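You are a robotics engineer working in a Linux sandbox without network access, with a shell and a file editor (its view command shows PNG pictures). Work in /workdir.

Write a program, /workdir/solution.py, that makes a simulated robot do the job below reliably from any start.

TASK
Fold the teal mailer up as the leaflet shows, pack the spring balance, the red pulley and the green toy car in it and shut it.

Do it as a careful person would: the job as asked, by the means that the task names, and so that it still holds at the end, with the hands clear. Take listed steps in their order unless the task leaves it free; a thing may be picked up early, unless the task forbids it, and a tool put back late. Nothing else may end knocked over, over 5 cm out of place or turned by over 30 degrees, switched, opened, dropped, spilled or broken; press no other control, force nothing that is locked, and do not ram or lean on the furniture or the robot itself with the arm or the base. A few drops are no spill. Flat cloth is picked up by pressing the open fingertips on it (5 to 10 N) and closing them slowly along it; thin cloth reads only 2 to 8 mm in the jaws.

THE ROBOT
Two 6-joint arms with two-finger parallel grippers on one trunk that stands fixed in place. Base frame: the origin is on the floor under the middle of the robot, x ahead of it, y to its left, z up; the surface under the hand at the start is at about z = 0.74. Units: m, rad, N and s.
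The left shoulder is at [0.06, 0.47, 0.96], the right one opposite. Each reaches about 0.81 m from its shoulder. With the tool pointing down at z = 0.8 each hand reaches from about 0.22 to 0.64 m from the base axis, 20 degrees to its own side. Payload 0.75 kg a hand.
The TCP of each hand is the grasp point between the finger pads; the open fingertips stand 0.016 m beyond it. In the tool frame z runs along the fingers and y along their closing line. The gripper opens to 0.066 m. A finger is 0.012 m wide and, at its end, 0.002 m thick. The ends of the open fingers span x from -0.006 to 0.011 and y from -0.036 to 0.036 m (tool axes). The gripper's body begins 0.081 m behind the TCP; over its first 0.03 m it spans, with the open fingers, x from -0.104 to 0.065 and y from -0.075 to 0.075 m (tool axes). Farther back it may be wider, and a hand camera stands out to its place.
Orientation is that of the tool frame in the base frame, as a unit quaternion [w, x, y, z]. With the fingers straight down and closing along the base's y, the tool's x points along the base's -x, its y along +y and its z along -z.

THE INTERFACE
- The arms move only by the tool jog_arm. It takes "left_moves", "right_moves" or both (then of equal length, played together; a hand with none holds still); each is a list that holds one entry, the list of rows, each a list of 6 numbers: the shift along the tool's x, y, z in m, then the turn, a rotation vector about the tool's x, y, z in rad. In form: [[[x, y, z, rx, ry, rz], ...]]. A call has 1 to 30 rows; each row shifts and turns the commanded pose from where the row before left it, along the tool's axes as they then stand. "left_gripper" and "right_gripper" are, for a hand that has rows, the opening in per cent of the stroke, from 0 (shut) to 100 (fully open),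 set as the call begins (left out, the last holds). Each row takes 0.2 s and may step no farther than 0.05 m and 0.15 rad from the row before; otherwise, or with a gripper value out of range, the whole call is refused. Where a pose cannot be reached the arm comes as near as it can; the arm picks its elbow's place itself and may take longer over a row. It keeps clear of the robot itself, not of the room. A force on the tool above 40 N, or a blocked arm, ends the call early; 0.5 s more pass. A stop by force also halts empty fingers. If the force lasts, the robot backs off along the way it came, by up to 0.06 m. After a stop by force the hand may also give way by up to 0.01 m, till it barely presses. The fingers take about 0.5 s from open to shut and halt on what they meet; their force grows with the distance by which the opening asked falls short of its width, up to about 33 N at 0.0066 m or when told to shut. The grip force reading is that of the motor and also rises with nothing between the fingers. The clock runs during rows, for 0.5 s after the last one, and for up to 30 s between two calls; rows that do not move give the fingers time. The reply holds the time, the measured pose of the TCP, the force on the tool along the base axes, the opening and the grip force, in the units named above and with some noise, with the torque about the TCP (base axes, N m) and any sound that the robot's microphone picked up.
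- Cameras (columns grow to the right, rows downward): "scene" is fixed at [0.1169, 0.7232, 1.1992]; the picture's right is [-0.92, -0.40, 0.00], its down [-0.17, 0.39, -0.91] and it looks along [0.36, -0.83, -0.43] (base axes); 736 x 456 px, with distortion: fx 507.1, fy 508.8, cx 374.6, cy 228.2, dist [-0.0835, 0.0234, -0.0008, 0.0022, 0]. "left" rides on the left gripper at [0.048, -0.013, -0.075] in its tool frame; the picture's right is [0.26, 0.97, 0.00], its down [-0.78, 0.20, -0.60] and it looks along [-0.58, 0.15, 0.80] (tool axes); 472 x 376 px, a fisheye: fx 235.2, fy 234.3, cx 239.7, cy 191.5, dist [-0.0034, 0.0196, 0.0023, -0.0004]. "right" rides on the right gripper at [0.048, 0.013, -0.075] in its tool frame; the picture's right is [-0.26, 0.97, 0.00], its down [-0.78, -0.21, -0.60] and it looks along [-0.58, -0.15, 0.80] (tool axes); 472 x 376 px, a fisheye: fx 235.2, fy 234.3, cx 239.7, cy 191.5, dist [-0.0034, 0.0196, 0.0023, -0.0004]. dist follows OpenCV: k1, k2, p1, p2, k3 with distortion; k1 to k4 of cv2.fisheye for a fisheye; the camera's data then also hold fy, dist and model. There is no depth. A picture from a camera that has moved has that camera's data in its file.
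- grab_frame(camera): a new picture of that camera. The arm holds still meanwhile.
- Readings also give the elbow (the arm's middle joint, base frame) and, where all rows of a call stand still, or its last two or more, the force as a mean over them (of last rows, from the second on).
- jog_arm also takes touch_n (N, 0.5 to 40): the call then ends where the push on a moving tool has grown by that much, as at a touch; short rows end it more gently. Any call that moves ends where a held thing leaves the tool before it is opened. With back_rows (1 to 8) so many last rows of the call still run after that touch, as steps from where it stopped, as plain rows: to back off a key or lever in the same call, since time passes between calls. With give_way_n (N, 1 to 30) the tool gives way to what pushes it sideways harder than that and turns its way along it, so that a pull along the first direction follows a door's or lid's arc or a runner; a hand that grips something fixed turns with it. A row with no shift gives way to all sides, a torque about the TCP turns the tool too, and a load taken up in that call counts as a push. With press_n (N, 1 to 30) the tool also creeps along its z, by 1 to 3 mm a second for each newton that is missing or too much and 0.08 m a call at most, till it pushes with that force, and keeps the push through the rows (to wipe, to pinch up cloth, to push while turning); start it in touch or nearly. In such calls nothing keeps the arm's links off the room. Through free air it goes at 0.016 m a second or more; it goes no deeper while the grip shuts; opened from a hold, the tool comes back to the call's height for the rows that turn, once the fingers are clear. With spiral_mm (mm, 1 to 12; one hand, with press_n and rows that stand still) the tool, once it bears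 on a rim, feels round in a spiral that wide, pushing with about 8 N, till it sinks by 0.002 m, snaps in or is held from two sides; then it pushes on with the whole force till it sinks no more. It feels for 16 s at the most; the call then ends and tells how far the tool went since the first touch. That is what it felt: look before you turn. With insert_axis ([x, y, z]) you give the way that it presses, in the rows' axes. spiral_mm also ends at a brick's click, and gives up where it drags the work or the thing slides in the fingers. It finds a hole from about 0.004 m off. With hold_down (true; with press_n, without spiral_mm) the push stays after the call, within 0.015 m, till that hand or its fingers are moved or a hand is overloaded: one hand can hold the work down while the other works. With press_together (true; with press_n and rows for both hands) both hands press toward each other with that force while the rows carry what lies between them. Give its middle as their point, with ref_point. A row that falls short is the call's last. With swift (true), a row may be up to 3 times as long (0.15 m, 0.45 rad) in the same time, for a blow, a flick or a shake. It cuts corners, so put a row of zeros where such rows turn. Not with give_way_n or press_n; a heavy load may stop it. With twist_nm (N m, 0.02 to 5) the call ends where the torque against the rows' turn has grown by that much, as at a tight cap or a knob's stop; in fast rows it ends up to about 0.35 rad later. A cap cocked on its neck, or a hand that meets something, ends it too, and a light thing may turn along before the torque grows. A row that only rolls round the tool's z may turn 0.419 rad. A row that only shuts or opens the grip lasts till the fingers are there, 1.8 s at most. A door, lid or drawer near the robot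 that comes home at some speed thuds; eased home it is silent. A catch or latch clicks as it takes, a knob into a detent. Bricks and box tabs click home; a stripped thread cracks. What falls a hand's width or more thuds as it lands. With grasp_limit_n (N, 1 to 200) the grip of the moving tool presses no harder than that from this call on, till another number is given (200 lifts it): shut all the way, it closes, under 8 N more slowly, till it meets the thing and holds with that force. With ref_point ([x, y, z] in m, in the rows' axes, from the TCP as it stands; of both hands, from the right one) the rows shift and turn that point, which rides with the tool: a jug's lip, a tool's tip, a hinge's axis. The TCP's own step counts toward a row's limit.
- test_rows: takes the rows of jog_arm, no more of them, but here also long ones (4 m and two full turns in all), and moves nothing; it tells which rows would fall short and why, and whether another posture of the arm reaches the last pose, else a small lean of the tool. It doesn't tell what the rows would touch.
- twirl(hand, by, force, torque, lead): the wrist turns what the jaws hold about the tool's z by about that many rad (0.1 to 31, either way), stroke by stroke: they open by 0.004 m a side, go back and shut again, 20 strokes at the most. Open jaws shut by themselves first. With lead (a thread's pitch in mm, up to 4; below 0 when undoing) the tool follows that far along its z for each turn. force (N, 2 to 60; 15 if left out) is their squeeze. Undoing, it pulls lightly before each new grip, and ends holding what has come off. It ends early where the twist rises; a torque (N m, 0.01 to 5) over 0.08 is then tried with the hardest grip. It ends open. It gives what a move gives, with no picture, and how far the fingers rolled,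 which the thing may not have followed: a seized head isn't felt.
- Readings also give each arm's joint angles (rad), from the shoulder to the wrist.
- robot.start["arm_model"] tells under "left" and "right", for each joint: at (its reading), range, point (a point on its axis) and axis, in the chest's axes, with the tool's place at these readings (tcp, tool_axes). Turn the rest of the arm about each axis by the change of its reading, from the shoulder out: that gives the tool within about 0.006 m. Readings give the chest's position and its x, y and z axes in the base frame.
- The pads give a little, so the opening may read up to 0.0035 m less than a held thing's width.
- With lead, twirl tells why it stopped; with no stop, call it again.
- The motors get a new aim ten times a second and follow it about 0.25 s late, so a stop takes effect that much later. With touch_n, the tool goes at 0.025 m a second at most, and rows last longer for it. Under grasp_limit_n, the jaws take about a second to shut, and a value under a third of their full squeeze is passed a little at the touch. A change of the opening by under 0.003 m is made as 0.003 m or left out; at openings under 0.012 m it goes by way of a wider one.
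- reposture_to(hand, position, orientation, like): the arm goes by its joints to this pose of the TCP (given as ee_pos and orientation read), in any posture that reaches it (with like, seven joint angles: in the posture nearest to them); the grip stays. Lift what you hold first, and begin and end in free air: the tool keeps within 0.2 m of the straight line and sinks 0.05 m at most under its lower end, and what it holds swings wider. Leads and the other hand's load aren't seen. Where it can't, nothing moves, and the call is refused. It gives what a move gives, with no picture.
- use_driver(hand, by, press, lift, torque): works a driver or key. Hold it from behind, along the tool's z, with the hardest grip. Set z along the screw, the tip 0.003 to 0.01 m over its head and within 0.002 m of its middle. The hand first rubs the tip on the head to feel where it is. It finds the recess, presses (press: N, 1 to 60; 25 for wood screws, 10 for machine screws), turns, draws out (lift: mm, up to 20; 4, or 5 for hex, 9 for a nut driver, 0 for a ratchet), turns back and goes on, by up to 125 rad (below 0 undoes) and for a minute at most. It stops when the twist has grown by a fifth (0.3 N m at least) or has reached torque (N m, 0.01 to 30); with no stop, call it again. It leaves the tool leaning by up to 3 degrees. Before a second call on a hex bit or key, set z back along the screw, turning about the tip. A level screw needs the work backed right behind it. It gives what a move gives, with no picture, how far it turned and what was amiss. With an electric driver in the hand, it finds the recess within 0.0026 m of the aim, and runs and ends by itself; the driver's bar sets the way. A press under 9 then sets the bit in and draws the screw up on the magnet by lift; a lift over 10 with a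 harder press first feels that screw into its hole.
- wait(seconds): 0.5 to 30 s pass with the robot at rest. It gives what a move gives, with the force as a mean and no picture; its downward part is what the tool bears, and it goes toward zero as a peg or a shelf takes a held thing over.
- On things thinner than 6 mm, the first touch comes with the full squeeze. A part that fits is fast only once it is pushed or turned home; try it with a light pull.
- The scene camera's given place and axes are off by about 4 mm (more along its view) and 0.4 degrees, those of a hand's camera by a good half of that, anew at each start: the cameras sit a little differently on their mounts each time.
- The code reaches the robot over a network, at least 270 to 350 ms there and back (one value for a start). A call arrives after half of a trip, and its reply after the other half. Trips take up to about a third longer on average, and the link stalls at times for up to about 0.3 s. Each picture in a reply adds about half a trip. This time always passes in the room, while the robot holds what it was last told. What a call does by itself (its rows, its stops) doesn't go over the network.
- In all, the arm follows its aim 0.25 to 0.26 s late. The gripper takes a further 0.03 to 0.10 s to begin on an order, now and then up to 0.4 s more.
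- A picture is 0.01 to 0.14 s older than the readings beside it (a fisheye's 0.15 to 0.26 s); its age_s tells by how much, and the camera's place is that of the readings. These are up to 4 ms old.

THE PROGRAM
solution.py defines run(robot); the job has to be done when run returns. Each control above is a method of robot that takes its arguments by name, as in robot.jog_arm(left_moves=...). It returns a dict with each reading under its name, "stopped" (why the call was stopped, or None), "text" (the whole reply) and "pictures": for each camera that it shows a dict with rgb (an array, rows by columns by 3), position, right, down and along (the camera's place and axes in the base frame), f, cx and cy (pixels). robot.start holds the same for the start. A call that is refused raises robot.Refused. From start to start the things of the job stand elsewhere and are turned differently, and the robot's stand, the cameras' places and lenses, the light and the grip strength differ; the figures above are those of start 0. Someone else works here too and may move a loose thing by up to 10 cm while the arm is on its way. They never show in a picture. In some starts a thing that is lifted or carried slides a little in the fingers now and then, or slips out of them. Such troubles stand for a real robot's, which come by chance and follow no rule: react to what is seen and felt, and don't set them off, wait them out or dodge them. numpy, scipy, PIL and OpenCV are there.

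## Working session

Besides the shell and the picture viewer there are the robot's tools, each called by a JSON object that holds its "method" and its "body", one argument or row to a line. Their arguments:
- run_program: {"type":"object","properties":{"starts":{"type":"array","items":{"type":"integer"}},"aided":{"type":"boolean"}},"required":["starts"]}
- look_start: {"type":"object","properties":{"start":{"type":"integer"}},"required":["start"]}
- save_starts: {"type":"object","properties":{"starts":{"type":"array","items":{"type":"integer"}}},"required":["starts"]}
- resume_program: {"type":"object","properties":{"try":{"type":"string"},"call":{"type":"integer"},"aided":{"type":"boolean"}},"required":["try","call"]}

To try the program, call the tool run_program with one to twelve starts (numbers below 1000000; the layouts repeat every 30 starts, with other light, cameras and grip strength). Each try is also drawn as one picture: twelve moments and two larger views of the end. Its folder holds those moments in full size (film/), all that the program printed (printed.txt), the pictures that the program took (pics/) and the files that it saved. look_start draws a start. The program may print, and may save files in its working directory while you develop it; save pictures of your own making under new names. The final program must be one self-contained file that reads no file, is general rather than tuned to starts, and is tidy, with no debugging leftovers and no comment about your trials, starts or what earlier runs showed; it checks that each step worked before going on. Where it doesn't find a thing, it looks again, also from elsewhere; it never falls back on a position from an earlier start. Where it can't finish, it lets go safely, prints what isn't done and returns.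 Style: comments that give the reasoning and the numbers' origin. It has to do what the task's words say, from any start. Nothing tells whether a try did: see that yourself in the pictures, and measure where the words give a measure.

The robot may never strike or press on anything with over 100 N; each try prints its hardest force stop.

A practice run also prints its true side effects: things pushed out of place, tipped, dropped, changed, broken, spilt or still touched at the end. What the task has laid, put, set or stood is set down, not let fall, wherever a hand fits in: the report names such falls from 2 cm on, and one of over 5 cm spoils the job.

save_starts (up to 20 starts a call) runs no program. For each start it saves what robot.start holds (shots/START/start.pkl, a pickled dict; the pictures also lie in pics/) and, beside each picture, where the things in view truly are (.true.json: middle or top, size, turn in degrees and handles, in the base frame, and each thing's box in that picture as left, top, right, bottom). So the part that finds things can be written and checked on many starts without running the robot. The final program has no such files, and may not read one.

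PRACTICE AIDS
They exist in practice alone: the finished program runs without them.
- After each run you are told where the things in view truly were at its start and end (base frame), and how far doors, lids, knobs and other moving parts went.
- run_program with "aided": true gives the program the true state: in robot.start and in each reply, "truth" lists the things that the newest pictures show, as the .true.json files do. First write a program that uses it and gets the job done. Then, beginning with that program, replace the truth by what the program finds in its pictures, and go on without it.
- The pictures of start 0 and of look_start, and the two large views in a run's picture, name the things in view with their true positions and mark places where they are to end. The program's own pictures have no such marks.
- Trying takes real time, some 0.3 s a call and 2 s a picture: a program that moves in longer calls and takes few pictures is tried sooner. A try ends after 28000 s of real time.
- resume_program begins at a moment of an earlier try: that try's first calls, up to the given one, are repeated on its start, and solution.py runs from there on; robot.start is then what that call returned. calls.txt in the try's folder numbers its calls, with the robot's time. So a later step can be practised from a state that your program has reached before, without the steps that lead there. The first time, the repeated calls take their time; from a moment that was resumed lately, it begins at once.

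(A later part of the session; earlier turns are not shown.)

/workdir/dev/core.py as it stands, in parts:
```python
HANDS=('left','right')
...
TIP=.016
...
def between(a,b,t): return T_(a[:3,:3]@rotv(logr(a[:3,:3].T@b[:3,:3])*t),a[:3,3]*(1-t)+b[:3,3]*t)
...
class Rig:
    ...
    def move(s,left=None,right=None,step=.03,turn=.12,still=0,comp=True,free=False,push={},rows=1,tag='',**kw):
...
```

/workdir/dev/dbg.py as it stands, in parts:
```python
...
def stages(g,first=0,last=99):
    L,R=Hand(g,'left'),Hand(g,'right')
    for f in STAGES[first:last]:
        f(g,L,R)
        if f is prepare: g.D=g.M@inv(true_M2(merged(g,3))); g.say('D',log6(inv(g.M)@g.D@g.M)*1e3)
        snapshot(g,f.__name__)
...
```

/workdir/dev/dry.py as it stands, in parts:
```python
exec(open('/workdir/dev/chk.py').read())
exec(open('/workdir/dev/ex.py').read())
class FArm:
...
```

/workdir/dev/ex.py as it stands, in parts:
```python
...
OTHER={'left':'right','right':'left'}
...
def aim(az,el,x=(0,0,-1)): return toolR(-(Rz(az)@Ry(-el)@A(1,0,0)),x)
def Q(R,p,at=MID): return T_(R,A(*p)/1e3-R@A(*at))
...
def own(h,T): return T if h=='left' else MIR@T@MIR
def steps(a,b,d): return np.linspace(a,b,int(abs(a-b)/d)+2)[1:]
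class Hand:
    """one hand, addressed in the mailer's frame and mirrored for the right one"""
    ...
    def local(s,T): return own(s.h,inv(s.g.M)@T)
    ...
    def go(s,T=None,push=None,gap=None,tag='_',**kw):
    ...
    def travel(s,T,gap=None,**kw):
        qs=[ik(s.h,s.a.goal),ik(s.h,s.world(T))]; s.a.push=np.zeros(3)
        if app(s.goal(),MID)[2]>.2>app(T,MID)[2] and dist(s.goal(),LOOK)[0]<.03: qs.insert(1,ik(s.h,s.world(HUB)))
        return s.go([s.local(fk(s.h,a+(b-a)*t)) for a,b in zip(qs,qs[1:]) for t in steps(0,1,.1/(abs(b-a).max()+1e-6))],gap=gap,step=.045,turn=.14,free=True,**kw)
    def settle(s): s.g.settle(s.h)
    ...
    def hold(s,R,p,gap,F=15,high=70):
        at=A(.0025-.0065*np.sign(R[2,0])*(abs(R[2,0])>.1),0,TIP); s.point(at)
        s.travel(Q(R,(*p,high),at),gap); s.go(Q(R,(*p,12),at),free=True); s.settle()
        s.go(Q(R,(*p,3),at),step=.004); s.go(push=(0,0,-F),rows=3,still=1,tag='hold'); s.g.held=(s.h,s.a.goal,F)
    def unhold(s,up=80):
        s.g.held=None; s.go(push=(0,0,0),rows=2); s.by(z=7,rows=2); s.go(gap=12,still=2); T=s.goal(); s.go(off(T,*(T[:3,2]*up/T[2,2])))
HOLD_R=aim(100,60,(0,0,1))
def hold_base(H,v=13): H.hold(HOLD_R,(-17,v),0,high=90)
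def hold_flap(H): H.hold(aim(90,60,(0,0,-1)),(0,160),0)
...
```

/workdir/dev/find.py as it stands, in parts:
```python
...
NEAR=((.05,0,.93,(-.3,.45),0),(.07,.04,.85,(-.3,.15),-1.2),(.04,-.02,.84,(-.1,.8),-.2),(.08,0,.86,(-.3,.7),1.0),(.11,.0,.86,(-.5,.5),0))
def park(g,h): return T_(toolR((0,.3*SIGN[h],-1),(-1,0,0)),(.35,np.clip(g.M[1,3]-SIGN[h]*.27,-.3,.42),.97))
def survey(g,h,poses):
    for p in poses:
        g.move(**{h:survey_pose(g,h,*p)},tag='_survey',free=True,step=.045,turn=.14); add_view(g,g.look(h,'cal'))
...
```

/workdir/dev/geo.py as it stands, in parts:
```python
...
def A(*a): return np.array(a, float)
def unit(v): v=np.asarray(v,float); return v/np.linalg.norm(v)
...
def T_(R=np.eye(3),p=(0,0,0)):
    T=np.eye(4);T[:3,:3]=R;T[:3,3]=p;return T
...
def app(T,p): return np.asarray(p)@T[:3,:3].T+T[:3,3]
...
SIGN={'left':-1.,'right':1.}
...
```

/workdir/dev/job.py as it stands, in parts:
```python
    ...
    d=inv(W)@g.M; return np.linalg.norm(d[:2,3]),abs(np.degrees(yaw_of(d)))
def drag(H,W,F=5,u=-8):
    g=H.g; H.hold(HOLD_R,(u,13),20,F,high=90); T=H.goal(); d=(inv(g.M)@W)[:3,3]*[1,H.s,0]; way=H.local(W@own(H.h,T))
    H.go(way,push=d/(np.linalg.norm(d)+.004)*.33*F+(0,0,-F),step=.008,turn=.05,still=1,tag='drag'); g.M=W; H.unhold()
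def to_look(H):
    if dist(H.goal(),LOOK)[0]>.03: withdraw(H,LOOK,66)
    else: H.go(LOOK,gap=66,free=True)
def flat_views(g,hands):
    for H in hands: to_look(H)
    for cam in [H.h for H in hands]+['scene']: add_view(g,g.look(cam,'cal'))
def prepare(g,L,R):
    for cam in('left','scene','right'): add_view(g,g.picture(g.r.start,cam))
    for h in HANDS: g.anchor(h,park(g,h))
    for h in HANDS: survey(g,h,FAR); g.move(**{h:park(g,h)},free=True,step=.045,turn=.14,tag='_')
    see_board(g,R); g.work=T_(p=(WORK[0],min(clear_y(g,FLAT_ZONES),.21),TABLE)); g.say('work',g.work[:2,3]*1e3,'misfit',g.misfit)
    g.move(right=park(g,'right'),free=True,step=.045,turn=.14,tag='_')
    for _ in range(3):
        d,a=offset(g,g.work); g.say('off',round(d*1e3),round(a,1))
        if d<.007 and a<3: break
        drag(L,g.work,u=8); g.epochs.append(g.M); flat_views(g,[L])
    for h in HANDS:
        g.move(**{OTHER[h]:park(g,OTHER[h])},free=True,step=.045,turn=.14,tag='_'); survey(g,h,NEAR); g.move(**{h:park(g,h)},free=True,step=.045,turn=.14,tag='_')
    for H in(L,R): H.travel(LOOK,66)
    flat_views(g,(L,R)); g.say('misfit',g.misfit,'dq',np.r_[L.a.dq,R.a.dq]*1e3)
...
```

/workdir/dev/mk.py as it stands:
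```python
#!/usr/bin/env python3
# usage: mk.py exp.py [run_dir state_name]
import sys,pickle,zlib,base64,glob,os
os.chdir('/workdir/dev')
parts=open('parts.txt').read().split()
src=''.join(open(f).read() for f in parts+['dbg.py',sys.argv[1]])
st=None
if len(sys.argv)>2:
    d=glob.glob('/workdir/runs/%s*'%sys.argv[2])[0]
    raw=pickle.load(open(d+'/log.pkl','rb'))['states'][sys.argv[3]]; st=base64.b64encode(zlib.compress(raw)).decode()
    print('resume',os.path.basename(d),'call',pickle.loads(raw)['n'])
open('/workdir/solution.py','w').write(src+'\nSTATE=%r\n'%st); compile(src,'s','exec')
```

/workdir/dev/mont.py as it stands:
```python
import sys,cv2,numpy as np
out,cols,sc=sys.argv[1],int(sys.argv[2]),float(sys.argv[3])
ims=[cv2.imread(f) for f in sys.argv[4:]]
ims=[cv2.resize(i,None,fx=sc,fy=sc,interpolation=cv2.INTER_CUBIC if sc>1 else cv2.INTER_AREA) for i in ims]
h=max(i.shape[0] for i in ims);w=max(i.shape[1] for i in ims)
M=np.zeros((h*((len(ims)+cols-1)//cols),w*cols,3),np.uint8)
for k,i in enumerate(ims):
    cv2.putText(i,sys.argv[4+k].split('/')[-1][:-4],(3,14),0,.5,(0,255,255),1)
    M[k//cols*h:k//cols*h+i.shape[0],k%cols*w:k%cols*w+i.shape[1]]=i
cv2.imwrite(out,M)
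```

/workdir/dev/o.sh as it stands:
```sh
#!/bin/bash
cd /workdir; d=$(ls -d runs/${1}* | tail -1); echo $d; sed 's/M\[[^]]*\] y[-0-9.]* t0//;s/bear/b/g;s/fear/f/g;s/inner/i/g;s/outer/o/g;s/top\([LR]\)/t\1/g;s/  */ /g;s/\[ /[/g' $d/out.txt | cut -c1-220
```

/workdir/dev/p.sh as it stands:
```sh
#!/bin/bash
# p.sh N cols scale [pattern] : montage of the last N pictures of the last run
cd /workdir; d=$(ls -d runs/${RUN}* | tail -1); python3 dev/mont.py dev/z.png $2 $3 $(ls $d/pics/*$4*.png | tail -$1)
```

```bash
cd /workdir; for d in $(ls -d runs/* | tail -2); do dev/o.sh $(basename $d) | cut -c1-200; done; dev/p.sh 3 3 1
```

```text
runs/055_start13
1 anchor l at[-87.7 261.2 208.8] e[0. 0. 0.] F[4 1 1] g66.0 
2 anchor r at[209. -186.7 207.5] e[0. 0. 0.] F[-1 -4 -1] g66.0 
18 pic right board 
18 board [403.7 -288.2] 221 162
18 work [345. 74.8] misfit [0.8 0.2 0.4 0.4 0.2 0.5 0.5 0.5 0.2]
19 off 72 33.6
25 hold l at[8. 13.7 2. ] e[0. 0.7 -1. ] F[1 0 11] g20.1 
26 drag l at[68.1 34.5 2.5] e[-0.4 -1.1 -0.5] F[-5 0 8] g19.8 
34 off 37 33.8
40 hold l at[7.1 13.3 1.8] e[-0.9 0.3 -1.2] F[4 -1 5] g20.4 
41 drag l at[35.4 27.3 2.3] e[0.4 1.9 -0.7] F[4 -1 0] g20.1 
49 off 18 35.1
54 hold l at[7.9 12.4 2. ] e[-0.1 -0.6 -1. ] F[6 0 9] g20.4 
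55 drag l at[14.4 10.1 2.3] e[-2.1 -1.3 -0.7] F[4 -1 -2] g20.1 
94 misfit [0.9 0.1 0.4 0.5 0.3 0.7 0.6 0.6 0.3 0.3 0.1 0.3 0.1 0.5 0.2 0.7 0.5 1.1 0.6 0.7 0.5 0.4 0.9 0.2 0.4 0.5 0.3 0.2] dq [-28.7 4.7 -12.3 60.4 44.4 0.1 11.6 -0.8 1.9 -22.9 -10.7 1.5]
94 D [0. 0. 2.6 0.1 -0.2 0. ]
94 == state prepare
runs/055_start18
1 anchor l at[-64.3 191.7 208.7] e[0. 0. 0.] F[4 1 0] g65.9 
2 anchor r at[58.3 -260. 206.1] e[0. 0. 0.] F[1 3 2] g65.9 
18 pic right board 
18 board [394.3 -142.5] 220 161
18 work [345. 210.] misfit [0.5 0.3 0.7 0.3 0.2 0.3 0.3 0.4 0.7]
19 off 22 14.9
24 hold l at[7.5 12.9 2.9] e[-0.5 -0.1 -0.1] F[3 -3 8] g20.4 
25 drag l at[-12.9 1.7 3.4] e[0.1 -0.3 0.4] F[4 0 0] g20.7 
33 off 7 13.4
39 hold l at[7.6 12.9 2.9] e[-0.4 -0.1 -0.1] F[2 -1 13] g19.2 
40 drag l at[0.6 13.4 3.3] e[2. 2.9 0.3] F[5 0 0] g19.2 
48 off 4 13.0
54 hold l at[7.7 12.7 2.9] e[-0.3 -0.3 -0.1] F[1 0 9] g20.0 
55 drag l at[4.5 12.5 3.2] e[2.3 1.5 0.2] F[3 1 -1] g20.0 
94 misfit [0.6 0.1 0.8 0.2 0.4 0.4 0.6 0.7 0.8 0.2 0.1 0.1 0.1 0.2 0.1 0.5 0.8 0.6 0.4 0.7 0.5 0.6 0.5 0.9 0.1 0.4 0.8 0.1] dq [-19.1 2.4 -8.6 37.7 8.3 -35.3 15.1 -1.9 0.3 -30.8 -27. 2.6]
94 D [0. 0. 3. 3.5 0.9 0. ]
94 == state prepare
```

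View /workdir/dev/z.png

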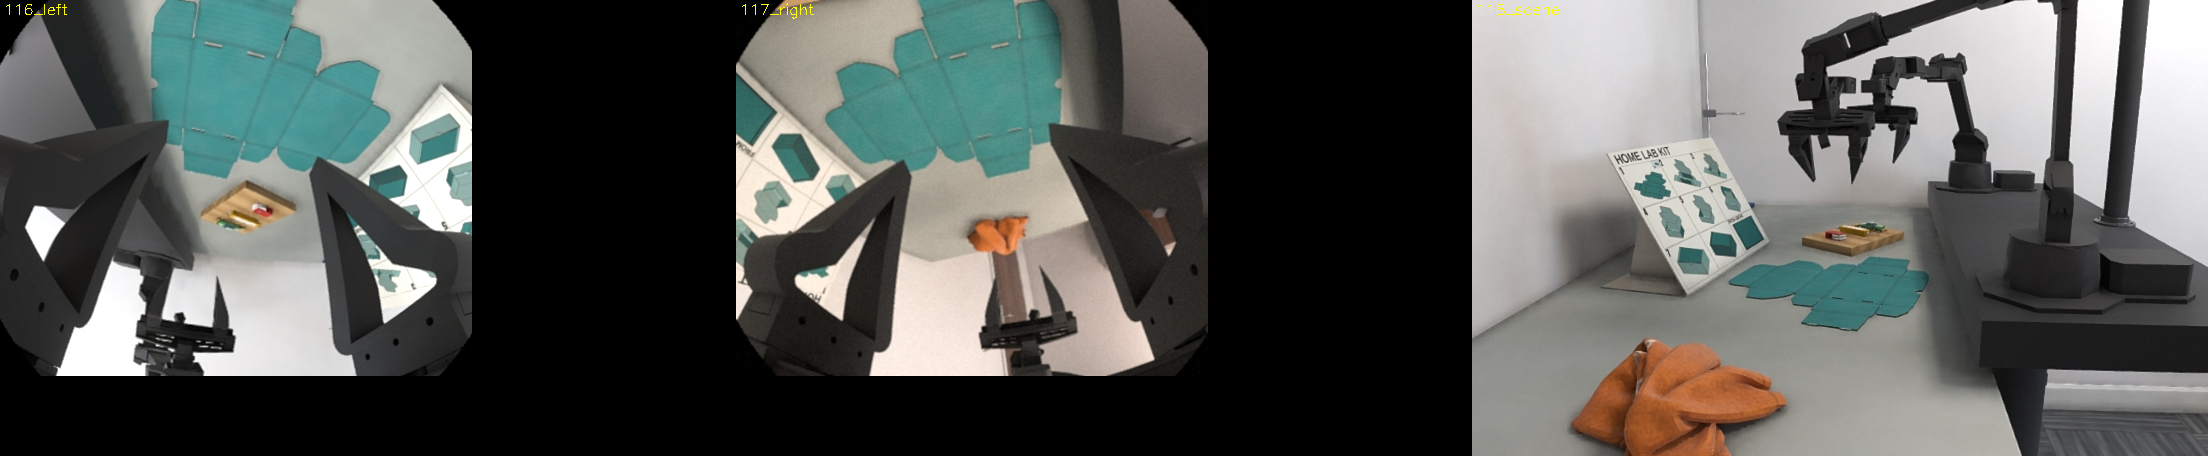

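```bash
cd /workdir
python3 - <<'E'
s=open('/workdir/dev/job.py').read()
a=s.index('def drag(');b=s.index('def to_look')
s=s[:a]+'''def drag(H,W,F=5):
    g=H.g; hold_base(H,F=F); d=W[:3,3]-g.M[:3,3]
    H.go(H.local(T_(p=d)@H.a.goal),push=(g.M[:3,:3].T@unit(d))*[1,H.s,1]*.33*F+(0,0,-F),step=.008,still=1,tag='drag'); g.M=T_(p=d)@g.M; H.unhold()
SPOTS=((0,180),(0,125),(35,60),(85,108),(165,60))
def turn_blank(g,W,spots=SPOTS,F=4):
    at=A(-.004,0,TIP); spot={}; R={h:own(h,T_(aim(90,65)))[:3,:3] for h in HANDS}
    for h in HANDS:
        g.arm[h].at=at; ps=[A(u,-SIGN[h]*v,3)/1e3 for u,v in spots]
        spot[h]=next((p for p in ps if min(app(M,p)[0] for M in(g.M,W))>.275),ps[-1])
    pose=lambda M,z=0:{h:Q(R[h],app(M,spot[h])*1e3+(0,0,z),at) for h in HANDS}
    for h,T in pose(g.M,70).items(): H=Hand(g,h); H.travel(H.local(T),0)
    g.move(**pose(g.M,9),free=True,tag='_'); g.settle(*HANDS); g.move(**pose(g.M),step=.004,tag='_')
    g.move(**pose(g.M),push={h:(0,0,-F) for h in HANDS},rows=2,still=1,tag='press')
    way=[pose(between(g.M,W,t)) for t in steps(0,1,.2)]; d={h:app(W,spot[h])-app(g.M,spot[h]) for h in HANDS}
    g.move(**{h:[w[h] for w in way] for h in HANDS},push={h:d[h]/(np.linalg.norm(d[h])+.004)*.33*F+(0,0,-F) for h in HANDS},step=.008,still=2,tag='drag'); g.M=W
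    g.move(**pose(W,8),push={h:(0,0,0) for h in HANDS},rows=3,tag='_'); g.move(**pose(W,90),free=True,tag='_')
'''+s[b:]
s=s.replace("drag(L,g.work,u=8); g.epochs.append(g.M); flat_views(g,[L])","turn_blank(g,g.work); g.epochs.append(g.M); flat_views(g,[L,R])")
s=s.replace("""    for h in HANDS:
        g.move(**{OTHER[h]:park(g,OTHER[h])},free=True,step=.045,turn=.14,tag='_'); survey(g,h,NEAR); g.move(**{h:park(g,h)},free=True,step=.045,turn=.14,tag='_')
""","""    g.move(right=park(g,'right'),free=True,step=.045,turn=.14,tag='_')
    for h in HANDS: survey(g,h,NEAR); g.move(**{h:park(g,h)},free=True,step=.045,turn=.14,tag='_')
""")
open('/workdir/dev/job.py','w').write(s)
s=open('/workdir/dev/ex.py').read()
s=s.replace("def hold_base(H,v=13): H.hold(HOLD_R,(-17,v),0,high=90)","def hold_base(H,v=13,F=15): H.hold(HOLD_R,(-17,v),0,F,high=90)")
open('/workdir/dev/ex.py','w').write(s)
E
cat > dev/e2.py <<'E'
VERB=True
track=cheat_track
def main(g): stages(g,0,3)
E
cat > dev/o.sh <<'E'
#!/bin/bash
# o.sh RUN [grep pattern] : out.txt of all tries of a run
cd /workdir; r=${1:-$(ls runs | tail -1 | cut -c1-3)}
for d in runs/${r}*; do echo $d; sed 's/M\[[^]]*\] y[-0-9.]* t0//;s/bear/b/g;s/fear/f/g;s/inner/i/g;s/outer/o/g;s/top\([LR]\)/t\1/g;s/wing/w/g;s/front:/F:/;s/back:/B:/;s/  */ /g;s/\[ /[/g' $d/out.txt | grep -E "${2:-.}" | cut -c1-${W:-170}; done
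E
python3 dev/mk.py e2.py
```

```text
(no output)
```

{"method": "run_program", "body": {
  "starts": [13,18,2],
  "aided": true
}}

```text
start 13: the program ran to its end; ended at 665 s after 279 calls; force stops 0; side effects: kit box is still touched; picture: runs/056_start13/film.png
truly, at the start (base frame, m): teal mailer middle [0.275, 0.096, 0.741], turned -124.0 degrees; spring balance middle [0.399, -0.286, 0.77], turned 127.0 degrees; teal mailer inside top [0.278, 0.094, 0.743], turned -124.0 degrees; red pulley middle [0.344, -0.329, 0.77], turned 127.0 degrees; green toy car middle [0.457, -0.246, 0.774], turned 127.0 degrees; goods board middle [0.4, -0.288, 0.754], turned 127.0 degrees; teal mailer right back ear middle [0.283, -0.04, 0.741], turned to 0.0 degrees (shut 90.0, open 0.0); teal mailer back wall middle [0.344, 0.049, 0.741], turned to -0.0 degrees (shut 90.0, open 0.0); teal mailer right outer wall middle [0.209, -0.002, 0.741], turned to -0.0 degrees (shut 90.0, open 0.0); teal mailer right wall top middle [0.191, -0.029, 0.741], turned to 0.0 degrees (shut 90.0, open 0.0); teal mailer right lid wing middle [0.358, -0.078, 0.741], turned to 0.0 degrees (shut 90.0, open 0.0); teal mailer lid middle [0.412, 0.004, 0.741], turned to -0.0 degrees (shut 90.0, open 0.0); teal mailer right inner wall middle [0.173, -0.056, 0.741], turned to 0.0 degrees (shut 90.0, open 0.0); teal mailer right front ear middle [0.146, 0.051, 0.741], turned to -0.0 degrees (shut 90.0, open 0.0); teal mailer front wall middle [0.206, 0.142, 0.741], turned to 0.0 degrees (shut 90.0, open 0.0); teal mailer left back ear middle [0.404, 0.141, 0.741], turned to 0.0 degrees (shut 90.0, open 0.0)
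truly, at the end (base frame, m): teal mailer middle [0.348, 0.077, 0.741], turned -94.0 degrees; spring balance middle [0.399, -0.286, 0.77], turned 127.0 degrees; teal mailer inside top [0.352, 0.077, 0.743], turned -94.0 degrees; red pulley middle [0.344, -0.329, 0.77], turned 127.0 degrees; green toy car middle [0.457, -0.246, 0.774], turned 127.0 degrees; teal mailer front wall middle [0.292, 0.081, 0.771], turned to 84.5 degrees (shut 90.0, open 0.0); teal mailer left front ear middle [0.322, 0.166, 0.772], turned to 85.3 degrees (shut 90.0, open 0.0); teal mailer back wall middle [0.406, 0.073, 0.771], turned to 82.4 degrees (shut 90.0, open 0.0); teal mailer left back ear middle [0.389, 0.16, 0.773], turned to 88.4 degrees (shut 90.0, open 0.0); teal mailer left outer wall middle [0.357, 0.195, 0.742], turned to 0.0 degrees (shut 90.0, open 0.0); teal mailer right front ear middle [0.309, -0.007, 0.772], turned to 86.2 degrees (shut 90.0, open 0.0); teal mailer right back ear middle [0.376, -0.01, 0.773], turned to 89.1 degrees (shut 90.0, open 0.0); teal mailer lid middle [0.416, 0.072, 0.852], turned to 1.4 degrees (shut 90.0, open 0.0); teal mailer left wall top middle [0.359, 0.228, 0.742], turned to 0.1 degrees (shut 90.0, open 0.0); teal mailer right outer wall middle [0.34, -0.041, 0.742], turned to 0.1 degrees (shut 90.0, open 0.0); teal mailer right lid wing middle [0.408, -0.026, 0.853], turned to 1.5 degrees (shut 90.0, open 0.0)
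truly, parts that move: teal mailer right back ear turns from 90 (shut) to 0 (open) degrees: 0 at the start, -8.1 to 149 on the way, 89.1 at the end; teal mailer back wall turns from 90 (shut) to 0 (open) degrees: -0 at the start, -0.2 to 90.5 on the way, 82.4 at the end; teal mailer right outer wall turns from 90 (shut) to 0 (open) degrees: -0 at the start, -6.1 to 2.5 on the way, 0.1 at the end; teal mailer right wall top turns from 90 (shut) to 0 (open) degrees: 0 at the start, -0.4 to 1.6 on the way, -0.2 at the end; teal mailer right lid wing turns from 90 (shut) to 0 (open) degrees: 0 at the start, 0 to 8.6 on the way, 1.5 at the end; teal mailer lid turns from 90 (shut) to 0 (open) degrees: -0 at the start, -0 to 1.7 on the way, 1.4 at the end; teal mailer right inner wall turns from 90 (shut) to 0 (open) degrees: 0 at the start, 0 to 2.9 on the way, 0.4 at the end; teal mailer right front ear turns from 90 (shut) to 0 (open) degrees: -0 at the start, -9.9 to 144.4 on the way, 86.2 at the end

start 18: the program ran to its end; ended at 633 s after 259 calls; force stops 0; side effects: kit box is still touched; picture: runs/056_start18/film.png
truly, at the start (base frame, m): teal mailer middle [0.361, 0.218, 0.741], turned -105.0 degrees; spring balance middle [0.391, -0.142, 0.77], turned -35.0 degrees; teal mailer inside top [0.365, 0.217, 0.743], turned -105.0 degrees; red pulley middle [0.429, -0.083, 0.77], turned -35.0 degrees; green toy car middle [0.349, -0.198, 0.774], turned -35.0 degrees; green car rear left wheel middle [0.336, -0.177, 0.768], turned to 0.0 degrees (shut 0.0, open 360.0); goods board middle [0.388, -0.14, 0.754], turned -35.0 degrees; green car front left wheel middle [0.374, -0.203, 0.768], turned to 0.0 degrees (shut 0.0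, open 360.0); teal mailer front wall middle [0.281, 0.24, 0.741], turned to 0.0 degrees (shut 90.0, open 0.0); teal mailer back wall middle [0.442, 0.197, 0.741], turned to -0.0 degrees (shut 90.0, open 0.0); teal mailer left outer wall middle [0.392, 0.332, 0.741], turned to -0.0 degrees (shut 90.0, open 0.0); teal mailer right inner wall middle [0.313, 0.042, 0.741], turned to 0.0 degrees (shut 90.0, open 0.0); teal mailer left front ear middle [0.31, 0.345, 0.741], turned to -0.0 degrees (shut 90.0, open 0.0); teal mailer right outer wall middle [0.33, 0.105, 0.741], turned to -0.0 degrees (shut 90.0, open 0.0); teal mailer right front ear middle [0.253, 0.135, 0.741], turned to -0.0 degrees (shut 90.0, open 0.0); teal mailer left back ear middle [0.469, 0.302, 0.741], turned to 0.0 degrees (shut 90.0, open 0.0)
truly, at the end (base frame, m): teal mailer middle [0.344, 0.215, 0.741], turned -94.0 degrees; spring balance middle [0.391, -0.142, 0.77], turned -35.0 degrees; teal mailer inside top [0.348, 0.215, 0.743], turned -94.0 degrees; red pulley middle [0.429, -0.083, 0.77], turned -35.0 degrees; teal mailer front wall middle [0.287, 0.219, 0.771], turned to 83.8 degrees (shut 90.0, open 0.0); teal mailer left front ear middle [0.317, 0.303, 0.772], turned to 88.6 degrees (shut 90.0, open 0.0); teal mailer back wall middle [0.402, 0.211, 0.771], turned to 82.5 degrees (shut 90.0, open 0.0); teal mailer left back ear middle [0.385, 0.3, 0.772], turned to 84.0 degrees (shut 90.0, open 0.0); teal mailer left outer wall middle [0.353, 0.333, 0.742], turned to 0.0 degrees (shut 90.0, open 0.0); teal mailer right front ear middle [0.305, 0.13, 0.772], turned to 83.6 degrees (shut 90.0, open 0.0); teal mailer right back ear middle [0.372, 0.127, 0.773], turned to 87.7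 degrees (shut 90.0, open 0.0); teal mailer lid middle [0.412, 0.21, 0.852], turned to 1.4 degrees (shut 90.0, open 0.0); teal mailer left wall top middle [0.355, 0.365, 0.742], turned to 0.1 degrees (shut 90.0, open 0.0); teal mailer right outer wall middle [0.336, 0.097, 0.742], turned to 0.1 degrees (shut 90.0, open 0.0); teal mailer right lid wing middle [0.404, 0.112, 0.853], turned to 1.5 degrees (shut 90.0, open 0.0); teal mailer left lid wing middle [0.419, 0.309, 0.853], turned to 0.0 degrees (shut 90.0, open 0.0)
truly, parts that move: green car rear left wheel turns from 0 (shut) to 360 (open) degrees: 0 at the start, 0 to 0 on the way, 0 at the end; green car front left wheel turns from 0 (shut) to 360 (open) degrees: 0 at the start, 0 to 0 on the way, 0 at the end; teal mailer front wall turns from 90 (shut) to 0 (open) degrees: 0 at the start, 0 to 140.1 on the way, 83.8 at the end; teal mailer back wall turns from 90 (shut) to 0 (open) degrees: -0 at the start, -0.4 to 90.6 on the way, 82.5 at the end; teal mailer left outer wall turns from 90 (shut) to 0 (open) degrees: -0 at the start, -0 to 1.4 on the way, 0 at the end; teal mailer right inner wall turns from 90 (shut) to 0 (open) degrees: 0 at the start, 0 to 2.5 on the way, 0.3 at the end; teal mailer left front ear turns from 90 (shut) to 0 (open) degrees: -0 at the start, -30.5 to 148.5 on the way, 88.6 at the end; teal mailer right outer wall turns from 90 (shut) to 0 (open) degrees: -0 at the start, -5.4 to 2.5 on the way, 0.1 at the end

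start 2: the program ran to its end; ended at 44 s after 26 calls; force stops 1, the hardest at 45 N; side effects: kit box right inner is still touched; kit box left inner is still touched; picture: runs/056_start2/film.png
truly, at the start (base frame, m): teal mailer middle [0.366, 0.119, 0.741], turned -63.0 degrees; spring balance middle [0.463, -0.251, 0.77], turned -119.0 degrees; teal mailer inside top [0.37, 0.121, 0.743], turned -63.0 degrees; red pulley middle [0.525, -0.283, 0.77], turned -119.0 degrees; green toy car middle [0.403, -0.215, 0.774], turned -119.0 degrees; green car front right wheel middle [0.383, -0.231, 0.768], turned to 0.0 degrees (shut 0.0, open 360.0); goods board middle [0.464, -0.249, 0.754], turned -119.0 degrees; green car rear right wheel middle [0.405, -0.191, 0.768], turned to 0.0 degrees (shut 0.0, open 360.0); teal mailer front wall middle [0.293, 0.081, 0.741], turned to 0.0 degrees (shut 90.0, open 0.0); teal mailer left outer wall middle [0.312, 0.224, 0.741], turned to -0.0 degrees (shut 90.0, open 0.0); teal mailer left front ear middle [0.243, 0.178, 0.741], turned to -0.0 degrees (shut 90.0, open 0.0); teal mailer back wall middle [0.441, 0.158, 0.741], turned to -0.0 degrees (shut 90.0, open 0.0); teal mailer right front ear middle [0.344, -0.015, 0.741], turned to -0.0 degrees (shut 90.0, open 0.0); teal mailer right outer wall middle [0.421, 0.015, 0.741], turned to -0.0 degrees (shut 90.0, open 0.0); teal mailer left wall top middle [0.297, 0.253, 0.741], turned to 0.0 degrees (shut 90.0, open 0.0); teal mailer left back ear middle [0.389, 0.254, 0.741], turned to 0.0 degrees (shut 90.0, open 0.0)
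truly, at the end (base frame, m): teal mailer middle [0.369, 0.119, 0.742], turned -62.0 degrees; spring balance middle [0.463, -0.251, 0.77], turned -119.0 degrees; teal mailer inside top [0.373, 0.121, 0.743], turned -62.0 degrees; red pulley middle [0.525, -0.283, 0.77], turned -119.0 degrees; green toy car middle [0.403, -0.215, 0.774], turned -119.0 degrees; teal mailer right inner wall middle [0.456, -0.043, 0.741], turned to 0.0 degrees (shut 90.0, open 0.0); teal mailer left inner wall middle [0.283, 0.28, 0.742], turned to 0.1 degrees (shut 90.0, open 0.0); teal mailer right wall top middle [0.441, -0.014, 0.741], turned to -0.0 degrees (shut 90.0, open 0.0); teal mailer left wall top middle [0.298, 0.252, 0.742], turned to -0.1 degrees (shut 90.0, open 0.0); teal mailer right outer wall middle [0.425, 0.015, 0.742], turned to 0.0 degrees (shut 90.0, open 0.0); teal mailer left outer wall middle [0.314, 0.223, 0.742], turned to 0.0 degrees (shut 90.0, open 0.0); teal mailer left back ear middle [0.39, 0.253, 0.742], turned to 0.0 degrees (shut 90.0, open 0.0); teal mailer right front ear middle [0.348, -0.016, 0.742], turned to 0.0 degrees (shut 90.0, open 0.0); teal mailer right back ear middle [0.493, 0.062, 0.742], turned to 0.0 degrees (shut 90.0, open 0.0); teal mailer left front ear middle [0.246, 0.176, 0.742], turned to 0.0 degrees (shut 90.0, open 0.0); green car rear right wheel middle [0.405, -0.191, 0.768], turned to 0.0 degrees (shut 0.0, open 360.0)
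truly, parts that move: green car front right wheel turns from 0 (shut) to 360 (open) degrees: 0 at the start, 0 to 0 on the way, 0 at the end; green car rear right wheel turns from 0 (shut) to 360 (open) degrees: 0 at the start, 0 to 0 on the way, 0 at the end; teal mailer front wall turns from 90 (shut) to 0 (open) degrees: 0 at the start, 0 to 0 on the way, 0 at the end; teal mailer left outer wall turns from 90 (shut) to 0 (open) degrees: -0 at the start, -0 to -0 on the way, 0 at the end; teal mailer left front ear turns from 90 (shut) to 0 (open) degrees: -0 at the start, -0 to -0 on the way, 0 at the end; teal mailer back wall turns from 90 (shut) to 0 (open) degrees: -0 at the start, -0 to -0 on the way, -0 at the end; teal mailer right front ear turns from 90 (shut) to 0 (open) degrees: -0 at the start, -0 to -0 on the way, 0 at the end; teal mailer right outer wall turns from 90 (shut) to 0 (open) degrees: -0 at the start, -0 to -0 on the way, 0 at the end
261, in move
    ok=s.send(C,**kw); s.note(tag,G)
  File "solution.py", line 246, in send
    if cut and STRICT and 'left the tool' not in(r['stopped'] or ''): raise RuntimeError('cut')
                                                                      ^^^^^^^^^^^^^^^^^^^^^^^^^
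RuntimeError: cut
```

```bash
cd /workdir; dev/o.sh "" 'OBS|off [0-9]|work|!|Error|dwelt|again|File'
```

```text
runs/056_start13
18 work [345. 74.2] misfit [0.8 0.2 0.4 0.4 0.2 0.5 0.4 0.6 0.3]
19 off 72 33.7
36 off 18 9.6
54 off 6 4.0
111 OBS held moved 0.3 0.0 -0.3deg 
136 dwelt l at[26. 93. 26.2] e[-2.2 -0.8 -0.8] F[-2 0 6] g1.8 M[.341, .077, .744] y-2.0 t1 bL:-30 bR:-8 iR:2 oR:-5
145 OBS back moved -2.2 -0.3 1.1deg B:82
169 dwelt l at[-27.6 94.3 27.5] e[0.6 0.5 0.4] F[0 1 -5] g2.1 M[.345, .076, .744] y-3.0 t1 bL:-6 fL:-30 fR:-10 F:141 oR:-4
184 OBS front moved 6.2 -0.6 -2.2deg bL:-6 fL:-6
200 dwelt l at[-30.7 55.7 18.8] e[0.7 -1.7 1.8] F[4 -1 -5] g0.0 B:81 bL:-6 fL:142 F:78
211 dwelt l at[30.2 55.1 17.4] e[-1.3 -2.2 0.4] F[2 -1 -4] g0.0 B:76 bL:145 fL:85 F:78
224 OBS earsL moved -0.9 -2.1 0.0deg bL:88 fL:85
239 dwelt r at[29. -55.4 18.9] e[-2.4 1.9 1.9] F[2 3 -4] g0.0 B:74 bL:88 bR:142 fL:85 F:78
252 dwelt r at[-31.6 -58.6 15.6] e[-0.2 -1.3 -1.4] F[5 4 -4] g0.0 B:74 bL:88 bR:89 fL:85 fR:143 F:77
259 OBS earsR moved 1.1 3.1 -0.0deg B:74 bL:88 bR:89 fL:85 fR:86 F:77
279 OBS upright moved 0.0 0.0 0.0deg B:82 bL:88 bR:89 fL:85 fR:86 F:84
runs/056_start18
18 work [345. 210.] misfit [0.5 0.3 0.7 0.3 0.3 0.3 0.5 0.4 0.7]
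19 off 22 14.9
36 off 9 4.9
54 off 4 2.6
94 OBS held moved 1.2 1.7 -0.1deg 
117 dwelt l at[25.6 93.5 26. ] e[-2.6 -0.2 -1.1] F[-1 0 -1] g2.2 M[.34, .215, .743] y-2.0 t1 bL:-30 bR:-8 iR:2 oR:-5
125 OBS back moved -1.2 -0.3 0.7deg B:82
149 dwelt l at[-24.1 94.3 26.4] e[4.1 0.6 -0.7] F[2 1 -5] g2.2 bL:-5 fL:-30 fR:-8 F:140 oR:-3
163 OBS front moved 4.5 0.1 -1.5deg bL:-5 fL:-6
179 dwelt l at[-31.4 57.4 16.8] e[0. 0.1 -0.1] F[0 0 -3] g0.0 B:81 bL:-5 fL:143 F:77
190 dwelt l at[30.3 57.2 16.5] e[-1.2 -0.1 -0.5] F[-2 0 -3] g0.0 B:74 bL:141 fL:89 F:77
204 OBS earsL moved -1.1 -3.1 -0.3deg bL:84 fL:89
220 dwelt r at[28.9 -54.4 17.3] e[-2.5 2.9 0.4] F[2 5 -6] g0.0 B:76 bL:84 bR:146 fL:89 F:77
233 dwelt r at[-29.1 -57.4 18.3] e[2.3 -0. 1.4] F[4 7 -5] g0.0 B:76 bL:84 bR:88 fL:89 fR:141 F:79
240 OBS earsR moved 0.1 3.0 -0.0deg B:76 bL:84 bR:88 fL:89 fR:84 F:79
259 OBS upright moved 0.0 0.0 0.0deg B:82 bL:84 bR:88 fL:89 fR:84 F:84
runs/056_start2
18 work [345. 108.6] misfit [0.4 0.2 0.5 0.3 0.4 0.1 0.6 0.3 0.4]
19 off 28 27.8
26 ! stopped in row 3 (left hand): the force on the tool passed its limit at 45 N (the readings are from after the stop); the commanded pose is now the measured one
 File "solution.py", line 752, in main
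 File "solution.py", line 739, in stages
 File "solution.py", line 620, in prepare
 turn_blank(g,g.work); g.epochs.append(g.M); flat_views(g,[L,R])
 File "solution.py", line 601, in turn_blank
 File "solution.py", line 261, in move
 File "solution.py", line 246, in send
 if cut and STRICT and 'left the tool' not in(r['stopped'] or ''): raise RuntimeError('cut')
RuntimeError: cut
```

```bash
cd /workdir; ls dev runs | head -120; wc -l dev/*.py
```

```text
dev:
a.py
acc.pkl
b.py
band.py
c.py
cal.pkl
chk.py
core.py
dbg.py
dry.py
e1.py
e2.py
e3.py
env.py
ex.py
ex_old.py
find.py
geo.py
job.py
lib0.py
m0.png
m1.png
m2.png
mk.py
mk.sh
model.py
mont.py
o.sh
p.sh
parts.txt
z.png

runs:
003_start0
004_start0
005_start23
005_start4
006_start4
007_start23
008_start23
009_start23
010_start23
011_start23
012_start0
013_start23
014_start23
015_start23
016_start23
017_start23
018_start23
019_start23
020_start23
021_start23
022_start23
023_start23
024_start23
025_start23
026_start23
027_start23
028_start23
029_start23
030_start23
031_start23
032_start23
033_start23
034_start23
035_start23
036_start23
037_start23
038_start23
039_start23
040_start23
041_start23
042_start23
043_start23
044_start23
045_start23
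046_start23
047_start23
048_start23
049_start23
050_start23
051_start23
052_start23
053_start23
054_start23
055_start13
055_start18
056_start13
056_start18
056_start2
   10 dev/a.py
   15 dev/b.py
   19 dev/band.py
    7 dev/c.py
   54 dev/chk.py
  117 dev/core.py
   76 dev/dbg.py
   30 dev/dry.py
   11 dev/e1.py
    3 dev/e2.py
   19 dev/e3.py
   34 dev/env.py
  186 dev/ex.py
  241 dev/ex_old.py
   92 dev/find.py
   74 dev/geo.py
  109 dev/job.py
   47 dev/lib0.py
   12 dev/mk.py
   95 dev/model.py
   10 dev/mont.py
 1261 total
```

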